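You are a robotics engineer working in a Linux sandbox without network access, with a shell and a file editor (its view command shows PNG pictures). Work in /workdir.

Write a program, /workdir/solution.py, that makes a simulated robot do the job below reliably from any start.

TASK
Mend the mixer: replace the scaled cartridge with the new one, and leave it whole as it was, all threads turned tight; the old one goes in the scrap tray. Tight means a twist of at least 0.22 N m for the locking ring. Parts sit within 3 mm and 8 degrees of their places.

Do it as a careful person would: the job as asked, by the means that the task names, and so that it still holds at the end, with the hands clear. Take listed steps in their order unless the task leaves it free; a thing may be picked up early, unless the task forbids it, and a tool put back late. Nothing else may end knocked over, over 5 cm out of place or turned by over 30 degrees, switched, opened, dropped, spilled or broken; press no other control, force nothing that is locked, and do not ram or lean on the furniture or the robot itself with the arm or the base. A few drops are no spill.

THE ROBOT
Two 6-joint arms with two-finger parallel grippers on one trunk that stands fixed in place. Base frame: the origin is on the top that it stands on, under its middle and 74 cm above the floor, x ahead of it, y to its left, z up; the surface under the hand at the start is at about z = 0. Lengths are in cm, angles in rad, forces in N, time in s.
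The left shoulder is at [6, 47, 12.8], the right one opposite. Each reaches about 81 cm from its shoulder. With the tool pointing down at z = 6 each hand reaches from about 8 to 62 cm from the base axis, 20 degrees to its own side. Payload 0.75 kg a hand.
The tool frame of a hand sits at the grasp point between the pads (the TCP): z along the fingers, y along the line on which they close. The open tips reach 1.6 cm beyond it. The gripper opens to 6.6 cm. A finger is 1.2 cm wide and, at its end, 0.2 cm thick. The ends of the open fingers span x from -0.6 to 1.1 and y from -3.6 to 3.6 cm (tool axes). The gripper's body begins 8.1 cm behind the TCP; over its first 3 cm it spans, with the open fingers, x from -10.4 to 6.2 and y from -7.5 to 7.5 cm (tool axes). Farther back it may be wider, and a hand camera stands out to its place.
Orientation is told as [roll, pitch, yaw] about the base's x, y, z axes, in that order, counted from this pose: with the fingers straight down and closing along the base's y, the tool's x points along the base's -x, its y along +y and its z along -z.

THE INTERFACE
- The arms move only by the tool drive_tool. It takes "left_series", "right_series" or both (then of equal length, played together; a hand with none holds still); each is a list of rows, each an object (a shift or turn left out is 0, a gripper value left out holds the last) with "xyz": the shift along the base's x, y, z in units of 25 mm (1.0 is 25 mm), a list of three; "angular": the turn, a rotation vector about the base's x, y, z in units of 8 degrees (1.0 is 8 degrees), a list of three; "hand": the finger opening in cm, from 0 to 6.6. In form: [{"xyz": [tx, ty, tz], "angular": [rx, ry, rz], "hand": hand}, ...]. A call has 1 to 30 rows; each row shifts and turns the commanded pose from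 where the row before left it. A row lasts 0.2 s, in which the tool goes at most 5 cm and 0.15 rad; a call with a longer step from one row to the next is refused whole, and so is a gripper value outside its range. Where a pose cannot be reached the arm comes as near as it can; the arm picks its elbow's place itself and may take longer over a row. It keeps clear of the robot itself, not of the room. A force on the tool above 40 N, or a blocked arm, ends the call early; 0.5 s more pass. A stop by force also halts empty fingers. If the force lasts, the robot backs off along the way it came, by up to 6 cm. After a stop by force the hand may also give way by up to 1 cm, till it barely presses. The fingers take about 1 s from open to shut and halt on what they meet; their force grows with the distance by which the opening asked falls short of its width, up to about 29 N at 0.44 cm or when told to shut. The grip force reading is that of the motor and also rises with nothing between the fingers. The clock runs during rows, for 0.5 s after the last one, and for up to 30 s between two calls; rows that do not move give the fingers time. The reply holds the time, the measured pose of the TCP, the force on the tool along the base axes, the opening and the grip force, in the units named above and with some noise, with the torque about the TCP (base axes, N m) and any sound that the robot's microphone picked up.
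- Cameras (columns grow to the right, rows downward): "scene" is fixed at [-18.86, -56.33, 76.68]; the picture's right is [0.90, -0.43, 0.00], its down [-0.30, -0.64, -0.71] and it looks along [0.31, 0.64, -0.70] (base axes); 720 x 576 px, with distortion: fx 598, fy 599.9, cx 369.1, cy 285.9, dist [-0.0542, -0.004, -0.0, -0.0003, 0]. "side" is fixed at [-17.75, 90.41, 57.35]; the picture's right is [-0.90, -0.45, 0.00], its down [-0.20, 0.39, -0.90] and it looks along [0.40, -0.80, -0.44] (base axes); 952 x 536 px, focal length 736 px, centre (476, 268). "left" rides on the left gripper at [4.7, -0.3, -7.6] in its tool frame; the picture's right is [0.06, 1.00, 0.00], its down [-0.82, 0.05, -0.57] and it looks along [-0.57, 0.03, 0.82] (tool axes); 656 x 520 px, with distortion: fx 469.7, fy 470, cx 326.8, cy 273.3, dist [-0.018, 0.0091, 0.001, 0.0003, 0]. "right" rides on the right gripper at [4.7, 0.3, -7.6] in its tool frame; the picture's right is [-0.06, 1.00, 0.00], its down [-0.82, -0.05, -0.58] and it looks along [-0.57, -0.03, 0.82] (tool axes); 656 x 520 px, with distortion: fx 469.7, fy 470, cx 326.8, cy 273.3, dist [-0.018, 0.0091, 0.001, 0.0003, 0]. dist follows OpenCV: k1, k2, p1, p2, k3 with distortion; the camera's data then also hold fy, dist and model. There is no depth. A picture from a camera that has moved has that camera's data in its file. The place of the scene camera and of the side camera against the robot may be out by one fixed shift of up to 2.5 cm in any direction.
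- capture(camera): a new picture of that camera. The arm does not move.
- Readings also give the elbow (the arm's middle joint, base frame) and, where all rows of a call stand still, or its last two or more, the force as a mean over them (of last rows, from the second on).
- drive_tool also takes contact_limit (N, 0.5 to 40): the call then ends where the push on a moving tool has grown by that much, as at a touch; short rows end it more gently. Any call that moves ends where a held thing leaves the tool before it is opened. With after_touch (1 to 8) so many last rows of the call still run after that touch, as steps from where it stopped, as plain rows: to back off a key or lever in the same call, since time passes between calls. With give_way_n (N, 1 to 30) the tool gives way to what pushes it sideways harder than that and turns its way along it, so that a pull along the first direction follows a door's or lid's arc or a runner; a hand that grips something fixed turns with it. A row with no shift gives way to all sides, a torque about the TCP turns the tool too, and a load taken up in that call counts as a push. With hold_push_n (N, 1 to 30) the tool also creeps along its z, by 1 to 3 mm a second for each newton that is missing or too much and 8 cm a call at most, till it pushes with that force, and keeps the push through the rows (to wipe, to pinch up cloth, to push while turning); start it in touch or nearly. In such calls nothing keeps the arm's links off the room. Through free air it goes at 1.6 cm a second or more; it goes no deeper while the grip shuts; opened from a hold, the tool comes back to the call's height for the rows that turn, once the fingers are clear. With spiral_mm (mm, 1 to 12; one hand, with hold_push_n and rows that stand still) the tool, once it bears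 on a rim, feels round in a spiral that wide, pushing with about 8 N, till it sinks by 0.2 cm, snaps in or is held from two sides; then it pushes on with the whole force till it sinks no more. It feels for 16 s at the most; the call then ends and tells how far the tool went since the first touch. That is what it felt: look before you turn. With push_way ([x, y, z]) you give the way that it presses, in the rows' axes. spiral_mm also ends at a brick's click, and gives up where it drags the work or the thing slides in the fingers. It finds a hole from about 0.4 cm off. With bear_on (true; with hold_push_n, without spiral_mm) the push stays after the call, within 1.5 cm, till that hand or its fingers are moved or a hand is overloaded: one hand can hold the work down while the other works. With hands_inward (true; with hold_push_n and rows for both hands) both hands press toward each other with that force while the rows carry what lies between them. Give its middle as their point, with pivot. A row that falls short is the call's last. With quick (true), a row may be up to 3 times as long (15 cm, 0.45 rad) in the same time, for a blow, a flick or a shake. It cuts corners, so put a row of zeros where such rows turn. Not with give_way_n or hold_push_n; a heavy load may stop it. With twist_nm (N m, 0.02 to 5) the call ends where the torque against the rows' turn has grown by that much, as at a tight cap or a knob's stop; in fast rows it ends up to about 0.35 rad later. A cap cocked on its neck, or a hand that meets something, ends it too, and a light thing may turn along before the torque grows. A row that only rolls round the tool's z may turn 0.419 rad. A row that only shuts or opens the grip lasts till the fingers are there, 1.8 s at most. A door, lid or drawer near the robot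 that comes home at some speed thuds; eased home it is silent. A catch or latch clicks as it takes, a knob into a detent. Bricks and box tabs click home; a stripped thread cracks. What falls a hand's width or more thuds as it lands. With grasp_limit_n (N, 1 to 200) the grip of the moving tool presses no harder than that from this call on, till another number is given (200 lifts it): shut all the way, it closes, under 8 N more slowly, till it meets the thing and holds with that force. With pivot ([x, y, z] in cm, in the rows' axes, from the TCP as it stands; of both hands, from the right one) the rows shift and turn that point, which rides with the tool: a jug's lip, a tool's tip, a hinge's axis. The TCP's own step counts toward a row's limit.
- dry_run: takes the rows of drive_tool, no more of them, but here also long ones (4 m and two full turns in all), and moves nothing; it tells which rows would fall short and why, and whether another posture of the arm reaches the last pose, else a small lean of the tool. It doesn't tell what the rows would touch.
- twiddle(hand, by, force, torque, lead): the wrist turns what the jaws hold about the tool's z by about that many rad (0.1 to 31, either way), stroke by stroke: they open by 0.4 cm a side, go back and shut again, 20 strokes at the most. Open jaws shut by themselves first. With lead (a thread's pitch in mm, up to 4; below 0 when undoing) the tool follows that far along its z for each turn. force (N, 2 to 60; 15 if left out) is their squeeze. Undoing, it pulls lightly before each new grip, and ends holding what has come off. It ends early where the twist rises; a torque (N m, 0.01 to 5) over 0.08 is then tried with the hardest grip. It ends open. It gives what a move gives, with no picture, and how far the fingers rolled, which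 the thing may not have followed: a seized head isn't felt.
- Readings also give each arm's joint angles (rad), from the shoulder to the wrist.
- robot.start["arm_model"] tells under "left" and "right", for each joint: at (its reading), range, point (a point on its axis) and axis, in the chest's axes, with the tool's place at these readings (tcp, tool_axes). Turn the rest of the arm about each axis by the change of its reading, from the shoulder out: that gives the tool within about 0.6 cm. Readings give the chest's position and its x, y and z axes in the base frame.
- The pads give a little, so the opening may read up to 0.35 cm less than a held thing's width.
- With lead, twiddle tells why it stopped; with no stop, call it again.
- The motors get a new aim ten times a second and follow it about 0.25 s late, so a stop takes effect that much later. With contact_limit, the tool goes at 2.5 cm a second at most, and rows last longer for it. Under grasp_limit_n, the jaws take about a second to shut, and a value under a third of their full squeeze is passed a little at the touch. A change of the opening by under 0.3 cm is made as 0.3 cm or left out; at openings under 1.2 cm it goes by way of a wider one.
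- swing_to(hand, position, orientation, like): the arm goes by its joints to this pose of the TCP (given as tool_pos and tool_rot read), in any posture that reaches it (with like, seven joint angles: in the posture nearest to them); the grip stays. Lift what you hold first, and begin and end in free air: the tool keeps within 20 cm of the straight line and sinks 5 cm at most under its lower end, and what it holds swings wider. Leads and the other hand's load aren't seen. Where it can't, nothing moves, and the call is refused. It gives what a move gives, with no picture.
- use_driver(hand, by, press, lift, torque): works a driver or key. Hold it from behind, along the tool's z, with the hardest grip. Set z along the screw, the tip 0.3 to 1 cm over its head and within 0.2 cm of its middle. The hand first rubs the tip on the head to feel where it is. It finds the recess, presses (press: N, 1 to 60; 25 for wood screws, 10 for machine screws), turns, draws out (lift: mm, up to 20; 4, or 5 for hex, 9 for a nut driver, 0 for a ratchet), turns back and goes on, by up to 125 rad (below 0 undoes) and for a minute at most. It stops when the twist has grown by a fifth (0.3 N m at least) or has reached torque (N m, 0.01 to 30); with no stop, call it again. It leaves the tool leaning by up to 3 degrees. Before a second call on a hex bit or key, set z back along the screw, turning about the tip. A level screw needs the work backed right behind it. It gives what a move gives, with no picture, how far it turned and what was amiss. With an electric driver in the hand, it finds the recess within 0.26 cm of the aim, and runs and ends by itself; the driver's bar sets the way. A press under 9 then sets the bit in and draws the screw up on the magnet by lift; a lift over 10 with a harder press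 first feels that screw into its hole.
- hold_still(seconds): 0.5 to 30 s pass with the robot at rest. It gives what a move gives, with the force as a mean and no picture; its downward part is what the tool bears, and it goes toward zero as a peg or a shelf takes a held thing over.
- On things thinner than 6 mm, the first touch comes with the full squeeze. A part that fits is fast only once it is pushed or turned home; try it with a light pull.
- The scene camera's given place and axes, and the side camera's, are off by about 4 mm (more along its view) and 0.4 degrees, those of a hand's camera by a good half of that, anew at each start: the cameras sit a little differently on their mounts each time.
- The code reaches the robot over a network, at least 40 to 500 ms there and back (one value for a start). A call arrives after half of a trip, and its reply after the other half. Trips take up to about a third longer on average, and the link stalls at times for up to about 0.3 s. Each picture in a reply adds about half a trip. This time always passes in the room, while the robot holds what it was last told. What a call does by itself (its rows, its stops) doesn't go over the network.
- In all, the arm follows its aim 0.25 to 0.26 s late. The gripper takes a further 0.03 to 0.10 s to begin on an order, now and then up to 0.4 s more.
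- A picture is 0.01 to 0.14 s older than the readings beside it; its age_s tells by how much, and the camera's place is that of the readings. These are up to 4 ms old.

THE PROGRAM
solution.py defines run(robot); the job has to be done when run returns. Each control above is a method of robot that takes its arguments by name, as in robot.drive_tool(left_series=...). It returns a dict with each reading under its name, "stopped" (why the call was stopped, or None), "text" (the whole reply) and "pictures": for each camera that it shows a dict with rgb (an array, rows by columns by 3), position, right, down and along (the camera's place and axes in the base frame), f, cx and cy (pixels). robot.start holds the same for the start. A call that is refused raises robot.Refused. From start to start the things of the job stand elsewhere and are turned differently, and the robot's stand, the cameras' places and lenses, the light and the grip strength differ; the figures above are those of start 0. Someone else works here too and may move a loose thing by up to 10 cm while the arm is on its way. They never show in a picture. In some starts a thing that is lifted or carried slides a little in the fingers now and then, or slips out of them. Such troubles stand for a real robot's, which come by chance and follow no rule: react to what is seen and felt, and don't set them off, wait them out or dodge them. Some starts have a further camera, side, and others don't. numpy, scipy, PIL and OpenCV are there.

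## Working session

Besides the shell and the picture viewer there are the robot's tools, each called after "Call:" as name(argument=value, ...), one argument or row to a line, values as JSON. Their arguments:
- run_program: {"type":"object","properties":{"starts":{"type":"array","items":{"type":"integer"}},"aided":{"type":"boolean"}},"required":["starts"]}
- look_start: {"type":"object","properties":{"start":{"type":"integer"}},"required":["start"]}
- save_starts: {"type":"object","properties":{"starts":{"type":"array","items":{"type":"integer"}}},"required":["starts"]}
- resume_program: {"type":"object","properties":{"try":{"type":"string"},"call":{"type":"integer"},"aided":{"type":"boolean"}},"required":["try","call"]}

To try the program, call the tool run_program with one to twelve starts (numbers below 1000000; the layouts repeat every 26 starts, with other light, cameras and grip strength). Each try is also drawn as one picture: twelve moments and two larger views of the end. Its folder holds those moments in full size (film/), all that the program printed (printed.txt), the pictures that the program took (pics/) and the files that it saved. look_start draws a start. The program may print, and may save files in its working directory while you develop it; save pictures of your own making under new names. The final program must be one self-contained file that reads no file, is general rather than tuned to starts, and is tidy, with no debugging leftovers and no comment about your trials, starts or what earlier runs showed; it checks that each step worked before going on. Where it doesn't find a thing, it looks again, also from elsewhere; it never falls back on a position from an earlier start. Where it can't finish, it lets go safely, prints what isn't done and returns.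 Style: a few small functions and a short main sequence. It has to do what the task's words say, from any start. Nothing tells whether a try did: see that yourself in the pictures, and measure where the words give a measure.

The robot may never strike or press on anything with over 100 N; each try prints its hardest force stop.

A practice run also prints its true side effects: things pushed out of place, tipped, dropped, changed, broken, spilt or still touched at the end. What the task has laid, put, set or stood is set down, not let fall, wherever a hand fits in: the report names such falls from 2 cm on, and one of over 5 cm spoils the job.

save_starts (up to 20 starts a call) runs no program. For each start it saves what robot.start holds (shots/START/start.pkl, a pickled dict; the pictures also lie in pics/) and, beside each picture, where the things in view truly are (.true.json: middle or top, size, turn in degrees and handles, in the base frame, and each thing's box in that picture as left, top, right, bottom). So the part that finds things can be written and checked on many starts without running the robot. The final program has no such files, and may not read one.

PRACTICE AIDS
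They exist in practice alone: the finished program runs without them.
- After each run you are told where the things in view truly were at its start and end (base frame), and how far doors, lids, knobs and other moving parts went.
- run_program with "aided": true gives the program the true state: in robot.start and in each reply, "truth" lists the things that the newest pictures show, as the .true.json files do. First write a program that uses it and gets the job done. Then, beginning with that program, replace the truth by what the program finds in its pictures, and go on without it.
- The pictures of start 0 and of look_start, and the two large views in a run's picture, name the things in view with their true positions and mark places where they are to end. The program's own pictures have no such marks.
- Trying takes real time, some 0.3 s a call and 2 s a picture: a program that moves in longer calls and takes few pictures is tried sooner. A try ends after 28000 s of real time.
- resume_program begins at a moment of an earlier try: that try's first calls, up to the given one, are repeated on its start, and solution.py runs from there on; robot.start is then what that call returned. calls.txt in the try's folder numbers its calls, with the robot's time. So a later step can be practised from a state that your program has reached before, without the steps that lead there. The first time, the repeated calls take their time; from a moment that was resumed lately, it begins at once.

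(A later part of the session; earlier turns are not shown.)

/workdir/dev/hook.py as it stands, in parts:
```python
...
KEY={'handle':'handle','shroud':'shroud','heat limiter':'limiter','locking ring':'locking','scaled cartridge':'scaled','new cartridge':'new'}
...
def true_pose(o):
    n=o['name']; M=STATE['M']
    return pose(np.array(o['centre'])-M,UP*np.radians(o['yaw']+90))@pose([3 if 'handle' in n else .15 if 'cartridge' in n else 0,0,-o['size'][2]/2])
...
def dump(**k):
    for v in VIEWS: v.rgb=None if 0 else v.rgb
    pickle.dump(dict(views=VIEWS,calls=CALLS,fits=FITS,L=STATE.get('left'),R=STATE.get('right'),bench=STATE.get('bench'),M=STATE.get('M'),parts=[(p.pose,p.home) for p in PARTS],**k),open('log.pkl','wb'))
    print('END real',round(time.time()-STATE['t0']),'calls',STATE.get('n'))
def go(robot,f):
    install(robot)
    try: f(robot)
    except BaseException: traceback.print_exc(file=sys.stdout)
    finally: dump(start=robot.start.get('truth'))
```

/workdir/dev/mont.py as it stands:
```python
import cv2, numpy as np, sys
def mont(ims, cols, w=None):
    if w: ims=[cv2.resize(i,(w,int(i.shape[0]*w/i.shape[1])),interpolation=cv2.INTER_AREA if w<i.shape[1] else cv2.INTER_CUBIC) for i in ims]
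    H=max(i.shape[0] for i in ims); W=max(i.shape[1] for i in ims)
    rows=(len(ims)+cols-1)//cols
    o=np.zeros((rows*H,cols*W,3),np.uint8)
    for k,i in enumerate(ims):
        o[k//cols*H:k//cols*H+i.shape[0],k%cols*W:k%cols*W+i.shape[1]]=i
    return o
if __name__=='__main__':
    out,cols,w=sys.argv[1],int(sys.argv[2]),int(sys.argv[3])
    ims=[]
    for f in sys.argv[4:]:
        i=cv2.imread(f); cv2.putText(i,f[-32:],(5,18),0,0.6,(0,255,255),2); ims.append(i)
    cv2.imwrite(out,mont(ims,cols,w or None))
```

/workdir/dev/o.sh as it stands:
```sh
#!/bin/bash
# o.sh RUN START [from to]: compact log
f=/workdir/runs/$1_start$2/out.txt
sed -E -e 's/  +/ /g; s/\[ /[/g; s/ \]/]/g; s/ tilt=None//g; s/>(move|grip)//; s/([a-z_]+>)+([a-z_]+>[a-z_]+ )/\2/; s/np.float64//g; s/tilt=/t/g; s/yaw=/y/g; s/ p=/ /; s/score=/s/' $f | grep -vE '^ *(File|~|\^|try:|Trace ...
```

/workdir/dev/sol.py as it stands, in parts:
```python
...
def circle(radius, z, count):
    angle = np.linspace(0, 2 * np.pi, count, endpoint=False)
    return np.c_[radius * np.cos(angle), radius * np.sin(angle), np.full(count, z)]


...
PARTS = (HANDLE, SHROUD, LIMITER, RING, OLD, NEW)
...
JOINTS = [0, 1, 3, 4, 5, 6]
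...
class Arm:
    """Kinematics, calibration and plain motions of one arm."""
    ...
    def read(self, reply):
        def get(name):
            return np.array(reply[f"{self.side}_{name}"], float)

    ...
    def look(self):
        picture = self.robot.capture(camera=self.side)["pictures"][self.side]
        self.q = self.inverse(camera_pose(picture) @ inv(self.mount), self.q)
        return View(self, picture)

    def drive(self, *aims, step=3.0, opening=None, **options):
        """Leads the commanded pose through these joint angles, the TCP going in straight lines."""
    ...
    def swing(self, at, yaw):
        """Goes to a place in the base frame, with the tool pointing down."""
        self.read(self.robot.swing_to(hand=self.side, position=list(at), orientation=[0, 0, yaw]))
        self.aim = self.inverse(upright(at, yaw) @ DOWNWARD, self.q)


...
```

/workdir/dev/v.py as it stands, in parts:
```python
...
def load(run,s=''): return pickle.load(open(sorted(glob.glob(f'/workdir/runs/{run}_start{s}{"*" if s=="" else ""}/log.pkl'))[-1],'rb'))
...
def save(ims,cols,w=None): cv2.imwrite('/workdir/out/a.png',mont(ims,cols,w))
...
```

```bash
cd /workdir && for s in 1 3 4 6; do echo == $s; W=330 dev/o.sh 016 $s | grep -A2 -E '^TRIAL|Trouble' | grep -vE '^--' | sed -E 's/F=.*foot=/f=/; s/t\[[^]]*\] y-?[0-9]+ //' | cut -c1-300 | head -52; done | head -120
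```

```text
== 1
TRIAL handle (0, 0, 0) 18 5
#60 l 117 trial>spiral [-0.05 0.06 17.17] f=[0.1 0.01 15.26] {'stopped': 'stopped in row 2 (left hand): it sank and bears again, or is held from two sides; the commanded pose is now the measured one', 'heard': 'snap'} T: handle [-0. 0.05 15.25] y-1 t1
 TEXT t: 116.8 ["left joints allow a turn about the tool's z of: [4.189, -1.745]", 'the left tool went since the first touch: [0.04, 0.09, -1.28]', 'stopped in row 2 (left hand): it sank and bears again, or is held from two sides; the commanded pose is now the measured one']
TRIAL handle (0.2, 0, 0) 18 5
#70 l 145 trial>spiral [-0.1 0.12 17.33] f=[0.08 0.03 15.42] T: handle [-0. 0.1 15.35] y2 t2
 TEXT t: 144.7 ["left joints allow a turn about the tool's z of: [4.363, -1.571]", 'the left tool went since the first touch: [-0.1, 0.08, 0.01]']
TRIAL handle (0, -0.2, 0) 18 5
#80 l 161 trial>spiral [-0.1 0.06 17.21] f=[0.1 -0.01 15.24] {'stopped': 'stopped in row 2 (left hand): it sank and bears again, or is held from two sides; the commanded pose is now the measured one', 'heard': 'snap'} T: handle [-0. 0.05 15.25] y-1 t1
 TEXT t: 160.7 ["left joints allow a turn about the tool's z of: [4.363, -1.745]", 'the left tool went since the first touch: [-0.05, 0.12, -1.38]', 'stopped in row 2 (left hand): it sank and bears again, or is held from two sides; the commanded pose is now the measured one']
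TRIAL handle (-0.3, 0, 0) 18 5
#90 l 182 trial>spiral [-0.08 0.06 17.22] f=[0.1 0. 15.28] {'stopped': 'stopped in row 2 (left hand): it sank and bears again, or is held from two sides; the commanded pose is now the measured one', 'heard': 'snap'} T: handle [0. 0. 15.35] y0 t2
 TEXT t: 182.4 ["left joints allow a turn about the tool's z of: [4.363, -1.745]", 'the left tool went since the first touch: [0.48, 0.09, -1.49]', 'stopped in row 2 (left hand): it sank and bears again, or is held from two sides; the commanded pose is now the measured one']
TRIAL handle (0, 0.3, 0) 18 5
#99 l 197 trial>spiral [-0.12 0.11 17.18] f=[0.01 -0.06 15.3] {'stopped': 'stopped in row 2 (left hand): it sank and bears again, or is held from two sides; the commanded pose is now the measured one', 'heard': 'snap'} T: handle [0. 0.1 15.25] y0 t3
 TEXT t: 197.2 ["left joints allow a turn about the tool's z of: [4.363, -1.745]", 'the left tool went since the first touch: [0.08, -0.3, -1.51]', 'stopped in row 2 (left hand): it sank and bears again, or is held from two sides; the commanded pose is now the measured one']
TRIAL shroud (0, 0, 0) 18 5
#147 l 272 trial>spiral [-0.05 0.05 13.43] f=[-0.04 -0.04 10.8] T: shroud [-0.1 0. 10.9] y1 t1
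 TEXT t: 271.7 ["left joints allow a turn about the tool's z of: [4.363, -1.745]", 'the left tool went since the first touch: [-0.14, 0.08, -0.14]']
TRIAL shroud (0.2, 0, 0) 18 5
#166 l 297 trial>spiral [0.02 0.02 13.28] f=[-0.02 -0.06 10.74] {'stopped': 'stopped in row 2 (left hand): it sank and bears again, or is held from two sides; the commanded pose is now the measured one', 'heard': 'snap'} T: shroud [0. 0. 10.8] y-2 t0
 TEXT t: 297.4 ["left joints allow a turn about the tool's z of: [4.189, -1.745]", 'the left tool went since the first touch: [-0.26, 0.02, -3.24]', 'stopped in row 2 (left hand): it sank and bears again, or is held from two sides; the commanded pose is now the measured one']
TRIAL shroud (0, -0.2, 0) 18 5
#185 l 328 trial>spiral [-0.46 0.11 15.43] f=[-0.5 -0.02 12.97] {'stopped': 'stopped in row 2 (left hand): it sank and bears again, or is held from two sides; the commanded pose is now the measured one'} T: shroud [-0.8 0.1 13.2] y1 t21
 TEXT t: 328.5 ["left joints allow a turn about the tool's z of: [4.189, -1.745]", 'the left tool went since the first touch: [-0.47, 0.34, -1.04]', 'stopped in row 2 (left hand): it sank and bears again, or is held from two sides; the commanded pose is now the measured one']
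TRIAL shroud (-0.3, 0, 0) 18 5
#204 l 353 trial>spiral [0.53 -0.11 15.99] f=[0.21 -0.29 13.29] {'stopped': 'stopped in row 2 (left hand): it sank and bears again, or is held from two sides; the commanded pose is now the measured one'} T: shroud [0.6 -0.2 14.] y-2 t1
 TEXT t: 352.9 ["left joints allow a turn about the tool's z of: [4.189, -1.745]", 'the left tool went since the first touch: [0.48, -0.22, -0.95]', 'stopped in row 2 (left hand): it sank and bears again, or is held from two sides; the commanded pose is now the measured one']
TRIAL shroud (0, 0.3, 0) 18 5
#224 l 379 trial>spiral [-0. 0.09 12.54] f=[-0.02 0.04 10.51] {'stopped': 'stopped in row 2 (left hand): it sank and bears again, or is held from two sides; the commanded pose is now the measured one', 'heard': 'snap'} T: ring [0. 0. 11.2] y1 t0 | shroud [0. 0. 10.8] y0 t0
 TEXT t: 378.6 ["left joints allow a turn about the tool's z of: [4.189, -1.745]", 'the left tool went since the first touch: [-0.05, -0.26, -3.35]', 'stopped in row 2 (left hand): it sank and bears again, or is held from two sides; the commanded pose is now the measured one']
TRIAL heat limiter (0, 0, 0) 8 5
#269 l 448 trial>spiral [-0.19 0.12 15.67] f=[-0.08 0.03 13.9] T: limiter [0. 0. 13.95] y0 t1
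 TEXT t: 448.1 ["left joints allow a turn about the tool's z of: [4.363, -1.745]", 'the left tool went since the first touch: [-0.05, 0.01, -0.23]']
TRIAL heat limiter (0.2, 0, 0) 8 5
#282 l 468 trial>spiral [-0.04 0.04 15.93] f=[0.03 -0.03 14.36] {'stopped': 'stopped in row 2 (left hand): it sank and bears again, or is held from two sides; the commanded pose is now the measured one'} T: limiter [0.1 0. 14.25] y-2 t14
 TEXT t: 468.1 ["left joints allow a turn about the tool's z of: [4.189, -1.745]", 'the left tool went since the first touch: [-0.19, 0.01, -0.72]', 'stopped in row 2 (left hand): it sank and bears again, or is held from two sides; the commanded pose is now the measured one']
TRIAL heat limiter (0, -0.2, 0) 8 5
#294 l 489 trial>spiral [-0.12 0.16 15.61] f=[0.02 0.02 13.82] {'stopped': 'stopped in row 2 (left hand): it sank and bears again, or is held from two sides; the commanded pose is now the measured one'} T: limiter [0. 0.1 14.05] y1 t3
 TEXT t: 488.6 ["left joints allow a turn about the tool's z of: [4.189, -1.745]", 'the left tool went since the first touch: [0.19, 0.3, -1.26]', 'stopped in row 2 (left hand): it sank and bears again, or is held from two sides; the commanded pose is now the measured one']
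TRIAL heat limiter (-0.3, 0, 0) 8 5
#307 l 513 trial>spiral [-0.16 0.07 15.72] f=[-0.12 -0.05 14.28] {'stopped': 'stopped in row 2 (left hand): it sank and bears again, or is held from two sides; the commanded pose is now the measured one'} T: limiter [-0.1 0. 14.35] y3 t16
 TEXT t: 513.2 ["left joints allow a turn about the tool's z of: [4.189, -1.745]", 'the left tool went since the first touch: [0.29, 0.08, -0.88]', 'stopped in row 2 (left hand): it sank and bears again, or is held from two sides; the commanded pose is now the measured one']
TRIAL heat limiter (0, 0.3, 0) 8 5
#320 l 530 trial>spiral [-0.12 0.17 15.6] f=[-0.09 0.07 14.43] {'stopped': 'stopped in row 2 (left hand): it sank and bears again, or is held from two sides; the commanded pose is now the measured one'} T: limiter [0. 0.1 14.25] y1 t11
 TEXT t: 529.9 ["left joints allow a turn about the tool's z of: [4.189, -1.745]", 'the left tool went since the first touch: [-0.08, -0.28, -0.97]', 'stopped in row 2 (left hand): it sank and bears again, or is held from two sides; the commanded pose is now the measured one']
sol.Trouble: the left arm was held up on its way (None)
END real 275 calls 338
== 3
TRIAL handle (0, 0, 0) 18 5
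#62 l 119 trial>spiral [-0.01 0.02 17.42] f=[0.04 0.04 15.43] T: handle [-0. 0.06 15.25] y3 t3
 TEXT t: 119.2 ["left joints allow a turn about the tool's z of: [4.363, -1.571]", 'the left tool went since the first touch: [-0.06, 0.1, -0.03]']
TRIAL handle (0.2, 0, 0) 18 5
#71 l 133 trial>spiral [0.02 0.02 17.31] f=[0.07 0.04 15.29] {'stopped': 'stopped in row 2 (left hand): it sank and bears again, or is held from two sides; the commanded pose is now the measured one', 'heard': 'snap'} T: handle [-0. 0.05 15.25] y-1 t2
 TEXT t: 133.1 ["left joints allow a turn about the tool's z of: [4.189, -1.745]", 'the left tool went since the first touch: [-0.26, 0.33, -1.54]', 'stopped in row 2 (left hand): it sank and bears again, or is held from two sides; the commanded pose is now the measured one']
TRIAL handle (0, -0.2, 0) 18 5
#81 l 148 trial>spiral [0.02 0.01 17.29] f=[0.05 0.04 15.32] {'stopped': 'stopped in row 2 (left hand): it sank and bears again, or is held from two sides; the commanded pose is now the measured one', 'heard': 'snap'} T: handle [0. 0. 15.25] y0 t2
 TEXT t: 147.6 ["left joints allow a turn about the tool's z of: [4.363, -1.745]", 'the left tool went since the first touch: [0.09, 0.29, -1.5]', 'stopped in row 2 (left hand): it sank and bears again, or is held from two sides; the commanded pose is now the measured one']
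TRIAL handle (-0.3, 0, 0) 18 5
#91 l 163 trial>spiral [-0.01 0.01 17.29] f=[-0. 0.04 15.34] {'stopped': 'stopped in row 2 (left hand): it sank and bears again, or is held from two sides; the commanded pose is now the measured one', 'heard': 'snap'} T: handle [0. 0. 15.25] y0 t2
 TEXT t: 162.7 ["left joints allow a turn about the tool's z of: [4.189, -1.745]", 'the left tool went since the first touch: [0.37, 0.06, -1.5]', 'stopped in row 2 (left hand): it sank and bears again, or is held from two sides; the commanded pose is now the measured one']
TRIAL handle (0, 0.3, 0) 18 5
#100 l 178 trial>spiral [0.02 0.06 17.31] f=[0.09 0.06 15.34] {'stopped': 'stopped in row 2 (left hand): it sank and bears again, or is held from two sides; the commanded pose is now the measured one', 'heard': 'snap'} T: handle [0. 0.1 15.25] y0 t2
 TEXT t: 178.4 ["left joints allow a turn about the tool's z of: [4.189, -1.745]", 'the left tool went since the first touch: [0.03, 0.01, -0.15]', 'stopped in row 2 (left hand): it sank and bears again, or is held from two sides; the commanded pose is now the measured one']
TRIAL shroud (0, 0, 0) 18 5
#148 l 242 trial>spiral [-0.19 -0. 13.4] f=[-0.02 0.01 10.81] T: shroud [-0.1 0. 10.9] y1 t1
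 TEXT t: 241.8 ["left joints allow a turn about the tool's z of: [4.363, -1.745]", 'the left tool went since the first touch: [-0.16, 0.06, -0.13]']
TRIAL shroud (0.2, 0, 0) 18 5
#167 l 260 trial>spiral [-0.09 0. 13.24] f=[-0.04 0.01 10.73] {'stopped': 'stopped in row 2 (left hand): it sank and bears again, or is held from two sides; the commanded pose is now the measured one', 'heard': 'snap'} T: shroud [0. 0. 10.8] y-1 t0
 TEXT t: 259.9 ["left joints allow a turn about the tool's z of: [4.189, -1.745]", 'the left tool went since the first touch: [-0.15, 0.02, -3.12]', 'stopped in row 2 (left hand): it sank and bears again, or is held from two sides; the commanded pose is now the measured one']
TRIAL shroud (0, -0.2, 0) 18 5
#185 l 291 trial>spiral [-0.12 -0. 13.11] f=[-0.04 0.02 10.69] {'stopped': 'stopped in row 2 (left hand): it sank and bears again, or is held from two sides; the commanded pose is now the measured one', 'heard': 'snap'} T: shroud [0. 0. 10.8] y2 t0
 TEXT t: 291.1 ["left joints allow a turn about the tool's z of: [4.363, -1.745]", 'the left tool went since the first touch: [-0.17, 0.16, -3.34]', 'stopped in row 2 (left hand): it sank and bears again, or is held from two sides; the commanded pose is now the measured one']
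TRIAL shroud (-0.3, 0, 0) 18 5
#204 l 325 trial>spiral [-0.15 -0.03 13.17] f=[-0.04 -0.03 10.89] T: ring [0. 0. 11.2] y1 t0 | shroud [0. 0. 10.9] y0 t2
 TEXT t: 324.7 ["left joints allow a turn about the tool's z of: [4.189, -1.745]", 'the left tool went since the first touch: [-0.07, 0.01, -0.04]']
TRIAL shroud (0, 0.3, 0) 18 5
#223 l 343 trial>spiral [-0.09 0.01 13.1] f=[0.02 -0.07 10.87] {'stopped': 'stopped in row 2 (left hand): it sank and bears again, or is held from two sides; the commanded pose is now the measured one'} T: shroud [0. 0. 10.9] y0 t3
 TEXT t: 343.1 ["left joints allow a turn about the tool's z of: [4.189, -1.745]", 'the left tool went since the first touch: [-0.16, -0.2, -3.03]', 'stopped in row 2 (left hand): it sank and bears again, or is held from two sides; the commanded pose is now the measured one']
TRIAL heat limiter (0, 0, 0) 8 5
#269 l 403 trial>spiral [-0.16 0.03 15.84] f=[-0.12 0.03 13.97] T: limiter [-0.1 0. 13.95] y2 t0
 TEXT t: 402.8 ["left joints allow a turn about the tool's z of: [4.363, -1.571]", 'the left tool went since the first touch: [-0.12, 0.03, -0.23]']
TRIAL heat limiter (0.2, 0, 0) 8 5
#282 l 419 trial>spiral [-0.03 -0.09 15.87] f=[-0.02 -0.01 14.18] {'stopped': 'stopped in row 2 (left hand): it sank and bears again, or is held from two sides; the commanded pose is now the measured one'} T: limiter [0. -0.1 14.05] y-2 t5
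 TEXT t: 418.8 ["left joints allow a turn about the tool's z of: [4.189, -1.745]", 'the left tool went since the first touch: [-0.12, -0.01, -0.88]', 'stopped in row 2 (left hand): it sank and bears again, or is held from two sides; the commanded pose is now the measured one']
TRIAL heat limiter (0, -0.2, 0) 8 5
#294 l 435 trial>spiral [-0.05 0.05 15.71] f=[-0.08 0.07 14.05] {'stopped': 'stopped in row 2 (left hand): it sank and bears again, or is held from two sides; the commanded pose is now the measured one'} T: limiter [0. 0.1 13.95] y0 t0
 TEXT t: 434.6 ["left joints allow a turn about the tool's z of: [4.189, -1.745]", 'the left tool went since the first touch: [-0.04, 0.37, -1.09]', 'stopped in row 2 (left hand): it sank and bears again, or is held from two sides; the commanded pose is now the measured one']
TRIAL heat limiter (-0.3, 0, 0) 8 5
#307 l 448 trial>spiral [-0.05 -0.07 15.71] f=[-0.06 -0.04 14.15] {'stopped': 'stopped in row 2 (left hand): it sank and bears again, or is held from two sides; the commanded pose is now the measured one'} T: limiter [0. -0.1 13.95] y0 t1
 TEXT t: 448.0 ["left joints allow a turn about the tool's z of: [4.189, -1.745]", 'the left tool went since the first touch: [0.26, 0.03, -0.97]', 'stopped in row 2 (left hand): it sank and bears again, or is held from two sides; the commanded pose is now the measured one']
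TRIAL heat limiter (0, 0.3, 0) 8 5
#319 l 475 trial>spiral [-0.07 0.07 15.7] f=[-0.09 0.07 14.17] T: limiter [0. 0. 14.05] y1 t3
 TEXT t: 475.2 ["left joints allow a turn about the tool's z of: [4.189, -1.745]", 'the left tool went since the first touch: [-0.09, 0.0, -0.03]']
sol.Trouble: the heat limiter did not come to stand
END real 267 calls 344
== 4
TRIAL handle (0, 0, 0) 18 5
#62 l 114 trial>spiral [0.05 0.05 17.12] f=[-0.01 -0.13 15.38] {'stopped': 'stopped in row 2 (left hand): it sank and bears again, or is held from two sides; the commanded pose is now the measured one', 'heard': 'snap'} T: handle [-0. -0.06 15.35] y-3 t0
 TEXT t: 113.9 ["left joints allow a turn about the tool's z of: [4.189, -1.92]", 'the left tool went since the first touch: [0.01, 0.03, -0.15]', 'stopped in row 2 (left hand): it sank and bears again, or is held from two sides; the commanded pose is now the measured one']
TRIAL handle (0.2, 0, 0) 18 5
#72 l 135 trial>spiral [0.06 0.04 17.08] f=[-0.01 -0.12 15.36] {'stopped': 'stopped in row 2 (left hand): it sank and bears again, or is held from two sides; the commanded pose is now the measured one', 'heard': 'snap'} T: handle [-0.01 -0.01 15.35] y-4 t0
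 TEXT t: 134.8 ["left joints allow a turn about the tool's z of: [4.189, -1.92]", 'the left tool went since the first touch: [0.0, -0.01, -0.13]', 'stopped in row 2 (left hand): it sank and bears again, or is held from two sides; the commanded pose is now the measured one']
TRIAL handle (0, -0.2, 0) 18 5
#82 l 148 trial>spiral [0.03 0.14 17.06] f=[0.03 -0.1 15.34] {'stopped': 'stopped in row 2 (left hand): it sank and bears again, or is held from two sides; the commanded pose is now the measured one', 'heard': 'snap'} T: handle [-0. 0.05 15.25] y-1 t3
 TEXT t: 148.5 ["left joints allow a turn about the tool's z of: [4.189, -1.745]", 'the left tool went since the first touch: [0.22, 0.32, -1.55]', 'stopped in row 2 (left hand): it sank and bears again, or is held from two sides; the commanded pose is now the measured one']
TRIAL handle (-0.3, 0, 0) 18 5
#92 l 162 trial>spiral [0.04 0.14 17.06] f=[0.03 -0.11 15.39] {'stopped': 'stopped in row 2 (left hand): it sank and bears again, or is held from two sides; the commanded pose is now the measured one', 'heard': 'snap'} T: handle [-0. 0.05 15.25] y-1 t3
 TEXT t: 161.6 ["left joints allow a turn about the tool's z of: [4.189, -1.745]", 'the left tool went since the first touch: [0.1, 0.1, -1.3]', 'stopped in row 2 (left hand): it sank and bears again, or is held from two sides; the commanded pose is now the measured one']
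TRIAL handle (0, 0.3, 0) 18 5
#101 l 173 trial>spiral [0.05 0.16 17.03] f=[0.03 -0.15 15.36] {'stopped': 'stopped in row 2 (left hand): it sank and bears again, or is held from two sides; the commanded pose is now the measured one', 'heard': 'snap'} T: handle [-0. 0.1 15.25] y-2 t3
 TEXT t: 172.6 ["left joints allow a turn about the tool's z of: [4.189, -1.745]", 'the left tool went since the first touch: [0.02, -0.29, -1.51]', 'stopped in row 2 (left hand): it sank and bears again, or is held from two sides; the commanded pose is now the measured one']
TRIAL shroud (0, 0, 0) 18 5
#150 l 236 trial>spiral [-0.09 0.07 13.44] f=[0. -0.15 10.91] T: shroud [0.1 0. 10.9] y-2 t0
 TEXT t: 236.0 ["left joints allow a turn about the tool's z of: [4.189, -1.745]", 'the left tool went since the first touch: [0.08, 0.07, -0.1]']
TRIAL shroud (0.2, 0, 0) 18 5
#169 l 258 trial>spiral [-0.2 0.06 13.22] f=[-0. -0.14 10.79] {'stopped': 'stopped in row 2 (left hand): it sank and bears again, or is held from two sides; the commanded pose is now the measured one', 'heard': 'snap'} T: shroud [0. 0. 10.8] y0 t0
 TEXT t: 258.0 ["left joints allow a turn about the tool's z of: [4.189, -1.745]", 'the left tool went since the first touch: [-0.32, 0.03, -3.26]', 'stopped in row 2 (left hand): it sank and bears again, or is held from two sides; the commanded pose is now the measured one']
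TRIAL shroud (0, -0.2, 0) 18 5
#188 l 282 trial>spiral [-0.56 0.12 15.39] f=[-0.45 -0.14 13.05] {'stopped': 'stopped in row 2 (left hand): it sank and bears again, or is held from two sides; the commanded pose is now the measured one'} T: limiter [0. 0. 13.95] y0 t0 | shroud [-0.8 0.1 13.1] y1 t21
```

```bash
cd /workdir
cat dev/b1.py; for s in 1 3 4 6; do echo == $s; W=200 dev/o.sh 016 $s | tail -n 5 | sed -E 's/F=/F/'; done
```

```text
from v import *
import time
ims=[]
for s in (5,7,13,18):
    D=load('013',s); V=[v for v in D['views'] if v.arm.side=='left' and v.tool[2,3]>20.8]
    for v in V: v.place()
    t=time.time(); B=Bench(V,D['L'].base); print(time.time()-t)
    for part in PARTS: part.pose = pose(UP * part.seat)
    NEW.pose=pose((0,-8,0)); t=time.time()
    F=[locate(v,NEW,32) for v in V]; print(time.time()-t); M=np.array([16,{5:12,7:2,13:12,18:12}[s],0])
    print([ (o['name'],o['centre']-M) for o in D['start'] if o['name'] in('new cartridge','scrap tray')])
    for v,(T,sc) in zip(V,F): print('  ',T[:3,3],round(sc,2),*find_tray(v,np.array([0,-22,0])))
    NEW.pose=max(F,key=lambda p:p[1])[0]
    im=cv2.applyColorMap(np.uint8(np.sqrt(B.height+1)*45),2)[::-1]; im=cv2.resize(im,None,fx=3,fy=3,interpolation=0)
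    for p,arms in [(p,[D['L']]) for p in PARTS[:4]]+[(OLD,[D['L'],D['R']])]:
        t=time.time()
        try: p.pose=B.free_spot(arms,p,inv(pose(UP*p.grip)@DOWNWARD))
        except Trouble as e: print(e); continue
        print(p.name,p.pose[:3,3],np.degrees(yaw_of(p.pose)),round(time.time()-t,2))
    for p in PARTS:
        u=lambda X:(np.c_[X[:,0]+45,45-X[:,1]]*6)
        draw(im,u(apply(p.pose,circle(p.shape.radius,0,12))),(255,255,255))
        draw(im,u(apply(p.pose,np.array([[-3,0,0],[-8 if p is HANDLE else -3,0,0]]))),(255,255,255))
    ims.append(im)
save(ims,2)
== 1
 take_off(left, part)
 reach_for(arm, part)
 arm.travel(upright(21 * UP, yaw) @ DOWNWARD, min(OPEN, part.width + 2))
sol.Trouble: the left arm was held up on its way (None)
END real 275 calls 338
== 3
#344 l 499 touch_down>push [-19.54 19.49 2.13] t[-3.5 -1.5] y0 F[0. -0.4 2.4] Tz=-0.03 w=2.55 foot=[-19.68 19.54 0.68] 
 set_down(left, bench.free_spot([left], part, left.held))
 touch_down(arm, spot @ inv(arm.held))
sol.Trouble: the heat limiter did not come to stand
END real 267 calls 344
== 4
#329 l 468 set_down>travel [9.18 15.37 7.95] t[2.5 -4.5] y1 F[-0.2 -0.9 2.5] Tz=-0.06 w=2.56 foot=[9.3 15.11 6.75] T: limiter [9.1 15.5 6.35] y1 t7
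 set_down(left, bench.free_spot([left], part, left.held))
 arm.travel(raised(goal, 5))
sol.Trouble: the left arm was held up on its way (None)
END real 254 calls 329
== 6
 take_off(left, part)
 reach_for(arm, part)
 arm.travel(upright(21 * UP, yaw) @ DOWNWARD, min(OPEN, part.width + 2))
sol.Trouble: the left arm was held up on its way (None)
END real 197 calls 242
```

```bash
cd /workdir && for s in 1 6; do echo == $s; W=220 dev/o.sh 016 $s | tail -n 13 | head -8; done;  W=220 dev/o.sh 016 3 322 344 | cut -c1-170 | awk 'NR<8||NR%3==0'; W=220 dev/o.sh 016 4 324 330
```

```text
== 1
#331 l 546 touch_down>descend [5.77 21.07 2.23] t[-2.7 -7.5] y60 F=[1. 0.1 3.6] Tz=-0.01 w=2.55 foot=[5.74 20.92 1.09] T: limiter [5.6 21.1 0.75] y62 t2
#332 l 547 touch_down>push [5.81 21.04 1.98] t[-2.7 -7.4] y60 F=[1.6 -0.4 3.3] Tz=0.02 w=2.55 foot=[5.78 20.89 0.84] T: limiter [5.6 21.1 0.55] y62 t2
#333 l 548 touch_down>push [5.75 21.07 1.86] t[-2.7 -7.4] y60 F=[1.3 -0.3 4.1] Tz=0.05 w=2.55 foot=[5.72 20.92 0.72] T: limiter [5.6 21.1 0.45] y62 t2
#334 l 549 touch_down>push [5.74 21.1 1.7] t[-2.7 -7.4] y60 F=[1.3 -0.5 3.9] Tz=0.07 w=2.55 foot=[5.71 20.95 0.56] T: limiter [5.5 21.2 0.25] y62 t2
#335 l 550 touch_down>push [5.76 21.09 1.62] t[-2.7 -7.3] y60 F=[-0.3 1.3 10.6] Tz=0.05 w=2.55 foot=[5.73 20.94 0.48] T: limiter [5.5 21.1 0.15] y62 t2
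#336 l 551 set_down>let_go [6.09 20.87 1.68] t[-1.9 -7.8] y60 F=[2.2 -0.7 7.3] Tz=0.13 w=4.49 T: limiter [5.6 21.1 0.05] y61 t0
#337 l 552 set_down>let_go [5.47 21.18 4.92] t[-3.9 -6.8] y59 F=[0.1 1.1 -4.8] Tz=-0.1 w=4.54 
#338 l 557 reach_for>travel [1.98 -2.32 20.09] t[0.1 -0.1] y1 F=[0.7 -2.1 3.2] Tz=0.07 w=5.85 
== 6
#235 l 355 touch_down>push [-11.88 13.83 3.28] t[-0.9 -1.4] y0 F=[-0.6 -0.7 4.] Tz=0.07 w=4.42 foot=[-11.96 13.7 1.08] T: shroud [-12. 13.7 0.7] y0 t1
#236 l 356 touch_down>push [-11.91 13.85 3.01] t[-0.9 -1.4] y0 F=[-0.7 -0.9 3.6] Tz=0.08 w=4.42 foot=[-11.99 13.72 0.81] T: shroud [-12. 13.7 0.5] y0 t1
#237 l 357 touch_down>push [-11.87 13.83 2.87] t[-0.9 -1.4] y0 F=[-0.7 -0.4 4.2] Tz=0.04 w=4.42 foot=[-11.95 13.7 0.67] T: shroud [-12. 13.7 0.4] y0 t1
#238 l 358 touch_down>push [-11.9 13.83 2.67] t[-0.9 -1.4] y0 F=[-1.1 -1.2 2.7] Tz=0.05 w=4.42 foot=[-11.97 13.7 0.47] T: shroud [-12. 13.7 0.1] y0 t1
#239 l 359 touch_down>push [-11.89 13.85 2.55] t[-0.9 -1.4] y0 F=[-1.5 -2.6 8.3] Tz=0.09 w=4.42 foot=[-11.96 13.72 0.35] 
#240 l 360 set_down>let_go [-11.75 13.96 2.4] t[-0.5 -1.2] y0 F=[-2. 0.6 2.2] Tz=0.04 w=6.42 T: shroud [-12. 13.8 0.] y0 t0
#241 l 361 set_down>let_go [-11.81 14.14 5.58] t[-0.6 -0.2] y-0 F=[2.7 0.4 -5.] Tz=-0.08 w=6.42 
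#242 l 365 reach_for>travel [-1.69 -2.95 20.61] t[-1.7 -1.7] y-1 F=[0.2 -0.8 2.8] Tz=0.07 w=4.51 
#322 l 478 trial>lift_off [-0.14 0.45 16.76] t[-0.2 -2.3] y0 F=[2.9 -7.1 -7.2] Tz=-0.12 w=2.55 foot=[-0.17 0.48 15.23] T: limiter [-0.1 0.5 15.15] y0 t1
#323 l 479 trial>lift_off [-0.06 0.47 18.02] t[-0.1 -2.4] y1 F=[1.6 -3.1 -5.1] Tz=-0.1 w=2.55 foot=[-0.09 0.5 16.49] T: limiter [0. 0.5 16.35] y1 t1
#324 l 479 trial>lift_off [0.01 0.21 19.41] t[0.2 -3.] y1 F=[-0.2 1.2 -3.7] Tz=-0.11 w=2.55 foot=[-0.01 0.22 17.88] T: limiter [0. 0.2 17.75] y1 t2
#325 l 484 set_down>travel [-21.11 17.85 7.46] t[-3.6 -4.9] y-1 F=[-1.2 0.6 2.3] Tz=0.13 w=2.55 foot=[-21.23 17.81 5.94] T: limiter [-21. 17.8 5.75] y-1 t5
#326 VIEW 44 set_down>check_hold T: limiter [-21. 17.8 5.65] y-1 t5
 refine v44 [-21.26 17.8 5.92] y-0.6 t[0.3 3.4] s2.62
#327 l 485 touch_down>descend [-19.59 19.6 6.04] t[-2.9 -1.2] y-0 F=[-3.9 -4. -0.2] Tz=0.08 w=2.55 foot=[-19.71 19.66 4.59] T: limiter [-19.5 19.6 4.35] y0 t2
#329 l 486 touch_down>descend [-19.29 19.43 3.74] t[-3.4 -1.7] y-0 F=[2.1 -1.4 3.1] Tz=-0.07 w=2.55 foot=[-19.43 19.49 2.29] T: limiter [-19.2 19.4 2.05] y0 t2
#332 l 489 touch_down>push [-19.58 19.38 2.23] t[-3.5 -1.7] y0 F=[1.2 -1.3 3.] Tz=-0.1 w=2.55 foot=[-19.72 19.43 0.78] T: limiter [-19.5 19.4 0.55] y0 t3
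#335 l 491 touch_down>push [-19.56 19.42 2.21] t[-3.5 -1.6] y0 F=[1.1 -1.3 3.8] Tz=-0.12 w=2.55 foot=[-19.71 19.47 0.76] T: limiter [-19.5 19.4 0.45] y0 t3
#338 l 494 touch_down>push [-19.57 19.44 2.17] t[-3.5 -1.6] y-0 F=[-0.2 -0.2 3.1] Tz=-0.04 w=2.55 foot=[-19.71 19.49 0.72] T: limiter [-19.5 19.4 0.45] y0 t3
#341 l 496 touch_down>push [-19.56 19.47 2.15] t[-3.5 -1.6] y0 F=[0.1 -1.1 2.] Tz=-0.02 w=2.55 foot=[-19.7 19.52 0.7] T: limiter [-19.4 19.5 0.45] y0 t3
#344 l 499 touch_down>push [-19.54 19.49 2.13] t[-3.5 -1.5] y0 F=[0. -0.4 2.4] Tz=-0.03 w=2.55 foot=[-19.68 19.54 0.68] 
sol.Trouble: the heat limiter did not come to stand
#324 l 461 trial>push [-0.2 0.05 15.83] t[1.2 -1.4] y0 F=[1.4 -5.8 0.] Tz=-0.04 w=2.56 foot=[-0.12 -0.14 14.61] 
#325 l 462 trial>lift_off [-0.25 0.16 16.03] t[1. -1.1] y0 F=[0.3 -1.8 -4.6] Tz=0.02 w=2.56 foot=[-0.17 -0.03 14.81] T: limiter [0. 0.1 14.55] y0 t5
#326 l 463 trial>lift_off [-0.24 0.09 17.35] t[1.1 -0.8] y0 F=[-0.9 -0.6 -3.9] Tz=0.01 w=2.56 foot=[-0.16 -0.09 16.13] T: limiter [0. 0. 15.85] y0 t5
#327 l 464 trial>lift_off [-0.19 -0.03 18.34] t[1.2 -1.4] y0 F=[-0.9 0.1 -4.1] Tz=0.06 w=2.56 foot=[-0.11 -0.22 17.12] T: limiter [0.1 -0.1 16.85] y0 t5
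#328 l 464 trial>lift_off [-0.22 -0.08 19.38] t[1.2 -1.6] y-1 F=[-0.1 0.3 -3.7] Tz=0.09 w=2.56 foot=[-0.14 -0.28 18.16] T: limiter [0.1 -0.2 17.85] y0 t5
#329 l 468 set_down>travel [9.18 15.37 7.95] t[2.5 -4.5] y1 F=[-0.2 -0.9 2.5] Tz=-0.06 w=2.56 foot=[9.3 15.11 6.75] T: limiter [9.1 15.5 6.35] y1 t7
 set_down(left, bench.free_spot([left], part, left.held))
 arm.travel(raised(goal, 5))
sol.Trouble: the left arm was held up on its way (None)
END real 254 calls 329
```

```bash
cd /workdir && cat > dev/trials.py <<'E'
from v import *
import hook,re
for s in (1,3,4,6):
    D=load('016',s); hook.STATE['M']=D['M']; C=D['calls']
    went=[float(x) for x in re.findall(r"first touch: \[[^,]*, [^,]*, ([^\]]*)\]",open(f'/workdir/runs/016_start{s}/out.txt').read())]
    k=0
    for i,c in enumerate(C):
        if c['where'].endswith('spiral'):
            p=C[i-1]; o=[o for o in p['truth'] if hook.KEY[p['load']] in o['name']][0]
            T=hook.true_pose(o); B=p['tool']@p['held']; home=D['parts'][[q.name for q in PARTS].index(p['load'])][1]
            print(s,p['load'][-7:],'true',T[:3,3],'t',o.get('tilt'),'bel-home',(B-home)[:2,3],'sank',went[k]); k+=1
E
cd dev && python3 trials.py
```

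```text
1 handle true [-0.1  -0.15 17.75] t 1 bel-home [ 0.07 -0.13] sank -1.28
1 handle true [ 0.1   0.05 17.15] t 0 bel-home [0.24 0.05] sank 0.01
1 handle true [ 0.1  -0.15 17.15] t 2 bel-home [ 0.17 -0.13] sank -1.38
1 handle true [-0.5   0.   17.35] t 2 bel-home [-0.31 -0.03] sank -1.49
1 handle true [-0.1   0.3  17.15] t 2 bel-home [-0.04  0.32] sank -1.51
1 shroud true [ 0.   0.  14.3] t 0 bel-home [-0.04  0.01] sank -0.14
1 shroud true [ 0.3  0.  14.1] t 2 bel-home [0.2  0.01] sank -3.24
1 shroud true [ 0.  -0.2 14.4] t 1 bel-home [-0.06 -0.21] sank -1.04
1 shroud true [-0.3  0.1 14.7] t 21 bel-home [-0.35 -0.02] sank -0.95
1 shroud true [ 0.1  0.3 14.3] t 1 bel-home [0.02 0.38] sank -3.35
1 limiter true [ 0.    0.   15.55] t 1 bel-home [-0.02  0.04] sank -0.23
1 limiter true [ 0.3   0.   15.35] t 1 bel-home [0.27 0.02] sank -0.72
1 limiter true [-0.2  -0.2  15.75] t 14 bel-home [-0.13 -0.2 ] sank -1.26
1 limiter true [-0.4  -0.1  15.45] t 3 bel-home [-0.39 -0.09] sank -0.88
1 limiter true [ 0.1   0.4  15.35] t 15 bel-home [0.02 0.4 ] sank -0.97
3 handle true [-0.1   0.   17.65] t 1 bel-home [-0.04 -0.02] sank -0.03
3 handle true [ 0.3  -0.3  17.25] t 1 bel-home [ 0.32 -0.23] sank -1.54
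3 handle true [-0.1  -0.3  17.25] t 1 bel-home [-0.   -0.26] sank -1.5
3 handle true [-0.4   0.   17.05] t 2 bel-home [-0.34  0.01] sank -1.5
3 handle true [-0.1   0.3  17.05] t 2 bel-home [-0.01  0.34] sank -0.15
3 shroud true [ 0.1  0.  14.3] t 1 bel-home [-0.01  0.01] sank -0.13
3 shroud true [ 0.2  0.  14.3] t 2 bel-home [0.11 0.02] sank -3.12
3 shroud true [ 0.2 -0.2 14.2] t 0 bel-home [ 0.12 -0.13] sank -3.34
3 shroud true [-0.2  0.  14.2] t 1 bel-home [-0.2   0.02] sank -0.04
3 shroud true [ 0.2  0.3 14.2] t 2 bel-home [0.09 0.22] sank -3.03
3 limiter true [ 0.1   0.1  15.35] t 0 bel-home [0.04 0.05] sank -0.23
3 limiter true [ 0.2   0.   15.45] t 1 bel-home [0.22 0.04] sank -0.88
3 limiter true [ 0.   -0.3  15.45] t 5 bel-home [-0.03 -0.21] sank -1.09
3 limiter true [-0.3   0.   15.35] t 0 bel-home [-0.21  0.02] sank -0.97
3 limiter true [ 0.    0.3  15.65] t 1 bel-home [0.   0.29] sank -0.03
4 handle true [-0.   -0.05 17.45] t 0 bel-home [ 0.07 -0.05] sank -0.15
4 handle true [ 0.1   0.05 17.05] t 1 bel-home [0.13 0.04] sank -0.13
4 handle true [-0.3  -0.25 17.35] t 3 bel-home [-0.18 -0.28] sank -1.55
4 handle true [-0.3   0.15 16.95] t 2 bel-home [-0.26  0.06] sank -1.3
4 handle true [-0.    0.4  17.05] t 2 bel-home [0.02 0.32] sank -1.51
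4 shroud true [ 0.1  0.  14.3] t 0 bel-home [ 0.06 -0.03] sank -0.1
4 shroud true [ 0.3 -0.1 14.2] t 1 bel-home [ 0.26 -0.06] sank -3.26
4 shroud true [ 0.1 -0.2 14.2] t 2 bel-home [-0.01 -0.21] sank -0.99
4 shroud true [-0.3  0.1 14.8] t 20 bel-home [-0.27  0.07] sank -0.87
4 shroud true [ 0.1  0.3 14.3] t 3 bel-home [-0.03  0.3 ] sank -3.23
4 limiter true [ 0.1   0.2  15.65] t 0 bel-home [0.03 0.16] sank -0.13
4 limiter true [ 0.1   0.1  15.45] t 0 bel-home [0.06 0.04] sank 0.01
4 limiter true [ 0.   -0.1  15.35] t 2 bel-home [-0.01 -0.12] sank -0.83
4 limiter true [-0.4   0.1  15.75] t 1 bel-home [-0.46  0.15] sank -0.6
4 limiter true [ 0.1   0.3  15.45] t 25 bel-home [-0.03  0.26] sank -1.23
6 handle true [ 0.1  -0.1  17.45] t 1 bel-home [ 0.11 -0.19] sank -1.36
6 handle true [ 0.3   0.05 17.05] t 1 bel-home [0.27 0.01] sank -1.28
6 handle true [ 0.1  -0.35 17.55] t 2 bel-home [ 0.08 -0.33] sank -1.51
6 handle true [-0.4   0.05 16.85] t 2 bel-home [-0.41  0.05] sank -1.48
6 handle true [-0.1   0.3  17.15] t 2 bel-home [-0.04  0.27] sank -0.16
6 shroud true [ 0.2  0.1 14.3] t 0 bel-home [0.15 0.03] sank -0.15
6 shroud true [ 0.2  0.2 14.2] t 1 bel-home [0.14 0.1 ] sank -3.2
6 shroud true [ 0.2 -0.1 14.4] t 1 bel-home [ 0.16 -0.13] sank -3.23
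6 shroud true [-0.3  0.1 14.3] t 0 bel-home [-0.33  0.07] sank -3.21
6 shroud true [ 0.2  0.4 14.3] t 1 bel-home [0.13 0.39] sank -3.36
```

```bash
cd /workdir
cat > solution.py <<'E'
import sys; sys.path.insert(0,'/workdir/dev')
import hook, sol
from sol import *
def exp(robot):
    left, right = Arm(robot, "left"), Arm(robot, "right")
    right.swing((20, -30, 34), 0)
    left.swing((16, 7, 27), 0)
    a0=left.aim.copy(); d=np.radians([.5,1,1,.5,.5,1])
    print('TRI')
    for x in np.r_[np.arange(0,2,.1),np.arange(2,-2,-.1),np.arange(-2,2,.1),np.arange(2,0,-.1)]: left.drive(a0+d*x)
    print('BIG')
    rng=np.random.default_rng(0)
    for x in rng.uniform(-2,2,(40,6)): left.drive(a0+d*x)
    print('DITHER')
    for x in rng.uniform(-2,2,(15,6)):
        c=a0+d*x
        left.drive(c)
        left.drive(*[c+np.radians([.5,1.4,1.4,.4,.7,1])*k*s for k in np.linspace(1.3,0.3,7) for s in (1,1,-1,-1)],c)
def run(robot): hook.go(robot, exp)
E
```

```text
(no output)
```

Call:
run_program(
  starts=[0,2,3],
  aided=true,
)

```text
start 0: the program ran to its end; ended at 271 s after 207 calls; force stops 0; side effects: none; picture: runs/017_start0/film.png
truly, at the start (base frame, cm): new cartridge middle [23.8, -2.8, 3.3], turned -170.0 degrees; mixer shroud middle [16.0, 7.0, 13.0], turned -90.0 degrees; mixer handle middle [13.0, 7.0, 16.5], turned -90.0 degrees; scrap top [11.6, -23.1, 0.4], turned 97.0 degrees; mixer leaflet middle [46.0, 37.6, 13.3], turned -86.0 degrees; scrap tray middle [11.6, -23.1, 1.4], turned 97.0 degrees; marker pen middle [49.0, -26.0, 0.9], turned -15.0 degrees
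truly, at the end (base frame, cm): new cartridge middle [23.8, -2.8, 3.3], turned -170.0 degrees; mixer shroud middle [16.0, 7.0, 13.0], turned -90.0 degrees; mixer handle middle [13.0, 7.0, 16.5], turned -90.0 degrees; scrap top [11.6, -23.1, 0.4], turned 97.0 degrees; scrap tray middle [11.6, -23.1, 1.4], turned 97.0 degrees; marker pen middle [49.0, -26.0, 0.9], turned -15.0 degrees; notebook middle [47.0, -41.0, 0.7], turned -82.0 degrees

start 2: the program ran to its end; ended at 261 s after 207 calls; force stops 0; side effects: none; picture: runs/017_start2/film.png
truly, at the start (base frame, cm): new cartridge middle [3.5, -13.3, 3.3], turned -155.0 degrees; mixer shroud middle [16.0, 12.0, 13.0], turned -90.0 degrees; mixer handle middle [13.0, 12.0, 16.5], turned -90.0 degrees; scrap top [20.0, -23.0, 0.4], turned -94.0 degrees; notebook middle [47.0, -36.0, 0.7], turned -82.0 degrees; mixer leaflet middle [36.4, 51.8, 13.3], turned -85.0 degrees; scrap tray middle [20.0, -23.0, 1.4], turned -94.0 degrees
truly, at the end (base frame, cm): new cartridge middle [3.5, -13.3, 3.3], turned -155.0 degrees; mixer shroud middle [16.0, 12.0, 13.0], turned -90.0 degrees; mixer handle middle [13.0, 12.0, 16.5], turned -90.0 degrees; scrap top [20.0, -23.0, 0.4], turned -94.0 degrees; scrap tray middle [20.0, -23.0, 1.4], turned -94.0 degrees; notebook middle [47.0, -36.0, 0.7], turned -82.0 degrees; marker pen middle [49.0, -21.0, 0.9], turned -15.0 degrees

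start 3: the program ran to its end; ended at 273 s after 207 calls; force stops 0; side effects: none; picture: runs/017_start3/film.png
truly, at the start (base frame, cm): new cartridge middle [21.6, 2.6, 3.3], turned -23.0 degrees; mixer shroud middle [16.0, 12.0, 13.0], turned -90.0 degrees; mixer handle middle [13.0, 12.0, 16.5], turned -90.0 degrees; scrap top [20.0, -23.0, 0.4], turned -94.0 degrees; mixer leaflet middle [33.6, 51.7, 13.3], turned -73.0 degrees; notebook middle [47.0, -36.0, 0.7], turned -82.0 degrees; scrap tray middle [20.0, -23.0, 1.4], turned -94.0 degrees
truly, at the end (base frame, cm): new cartridge middle [21.6, 2.6, 3.3], turned -23.0 degrees; mixer shroud middle [16.0, 12.0, 13.0], turned -90.0 degrees; mixer handle middle [13.0, 12.0, 16.5], turned -90.0 degrees; scrap top [20.0, -23.0, 0.4], turned -94.0 degrees; scrap tray middle [20.0, -23.0, 1.4], turned -94.0 degrees; notebook middle [47.0, -36.0, 0.7], turned -82.0 degrees; marker pen middle [49.0, -21.0, 0.9], turned -15.0 degrees
```

```bash
cd /workdir/dev && cat > hy.py <<'E'
from v import *
try:
    import matplotlib; print('mpl')
except Exception as e: print(e)
ims=[]
for s in (0,2,3):
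    C=[c for c in load('017',s)['calls'] if c['side']=='left'][1:]
    A=np.degrees([c['aim'] for c in C]); Q=np.degrees([c['q'] for c in C]); a0=A[0]
    print(s,len(C),'lag after dither sd',(A-Q)[-43::3].std(0),'before',(A-Q)[-45::3].std(0))
    for j in range(6):
        im=np.full((220,220,3),255,np.uint8); k=100/(2*[.5,1,1,.5,.5,1][j]); off=(A-Q)[:120,j].mean()
        P=np.c_[110+(A[:,j]-a0[j])*k,110-(Q[:,j]+off-a0[j])*k].astype(np.int32)
        cv2.polylines(im,[P[:120]],False,(0,0,0))
        for p in P[120:160]: cv2.circle(im,tuple(map(int,p)),2,(0,0,255),-1)
        for p in P[-43::3]: cv2.circle(im,tuple(map(int,p)),2,(0,160,0),-1)
        cv2.putText(im,f'j{j} sag {off:.2f}',(3,14),0,.45,(255,0,0)); ims.append(im)
save(ims,6)
E
python3 hy.py
```

```text
No module named 'matplotlib'
0 205 lag after dither sd [0.04 0.1  0.19 0.1  0.14 0.1 ] before [0.31 0.63 0.54 0.17 0.27 0.3 ]
2 205 lag after dither sd [0.12 0.21 0.25 0.06 0.19 0.14] before [0.23 0.52 0.62 0.18 0.21 0.32]
3 205 lag after dither sd [0.06 0.13 0.22 0.08 0.19 0.12] before [0.23 0.54 0.63 0.19 0.15 0.39]
```

View /workdir/out/a.png

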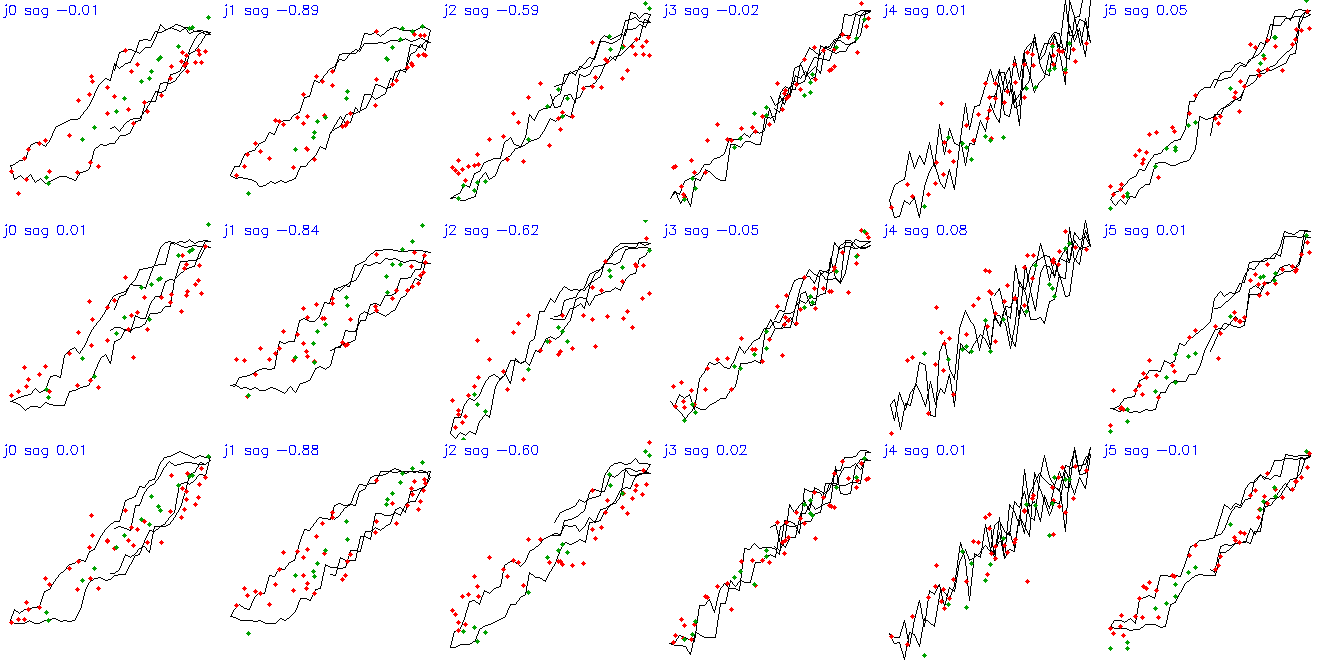

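```bash
cd /workdir && cat > solution.py <<'E'
import sys; sys.path.insert(0,'/workdir/dev')
import hook, sol, pickle
from sol import *
def run(robot):
    left, right = Arm(robot, "left"), Arm(robot, "right")
    right.swing((20, -30, 34), 0)
    left.swing((16, 7, 27), 0)
    out=[]
    def rec(tag,r):
        left.read(r); out.append((tag,left.q.copy(),np.array(r['left_joint angles'])[JOINTS],np.array(r['left_tool_pos']),np.array(r['left_tool_rot']),np.array(r['left_wrist_force'])))
    for i in range(15): rec('hold',robot.hold_still(seconds=0.5))
    for i in range(15): rec('zero',robot.drive_tool(left_series=[{}]))
    for i in range(10): left.look(); out.append(('look',left.q.copy()))
    for i in range(25): rec('down',robot.drive_tool(left_series=[dict(xyz=[0,0,-.1])]))
    robot.drive_tool(left_series=[dict(xyz=[0,0,.5])]*6)
    for i in range(25): rec('down3',robot.drive_tool(left_series=[dict(xyz=[0,0,-.1]),{},{}]))
    pickle.dump(out,open('o.pkl','wb'))
E
```

```text
(no output)
```

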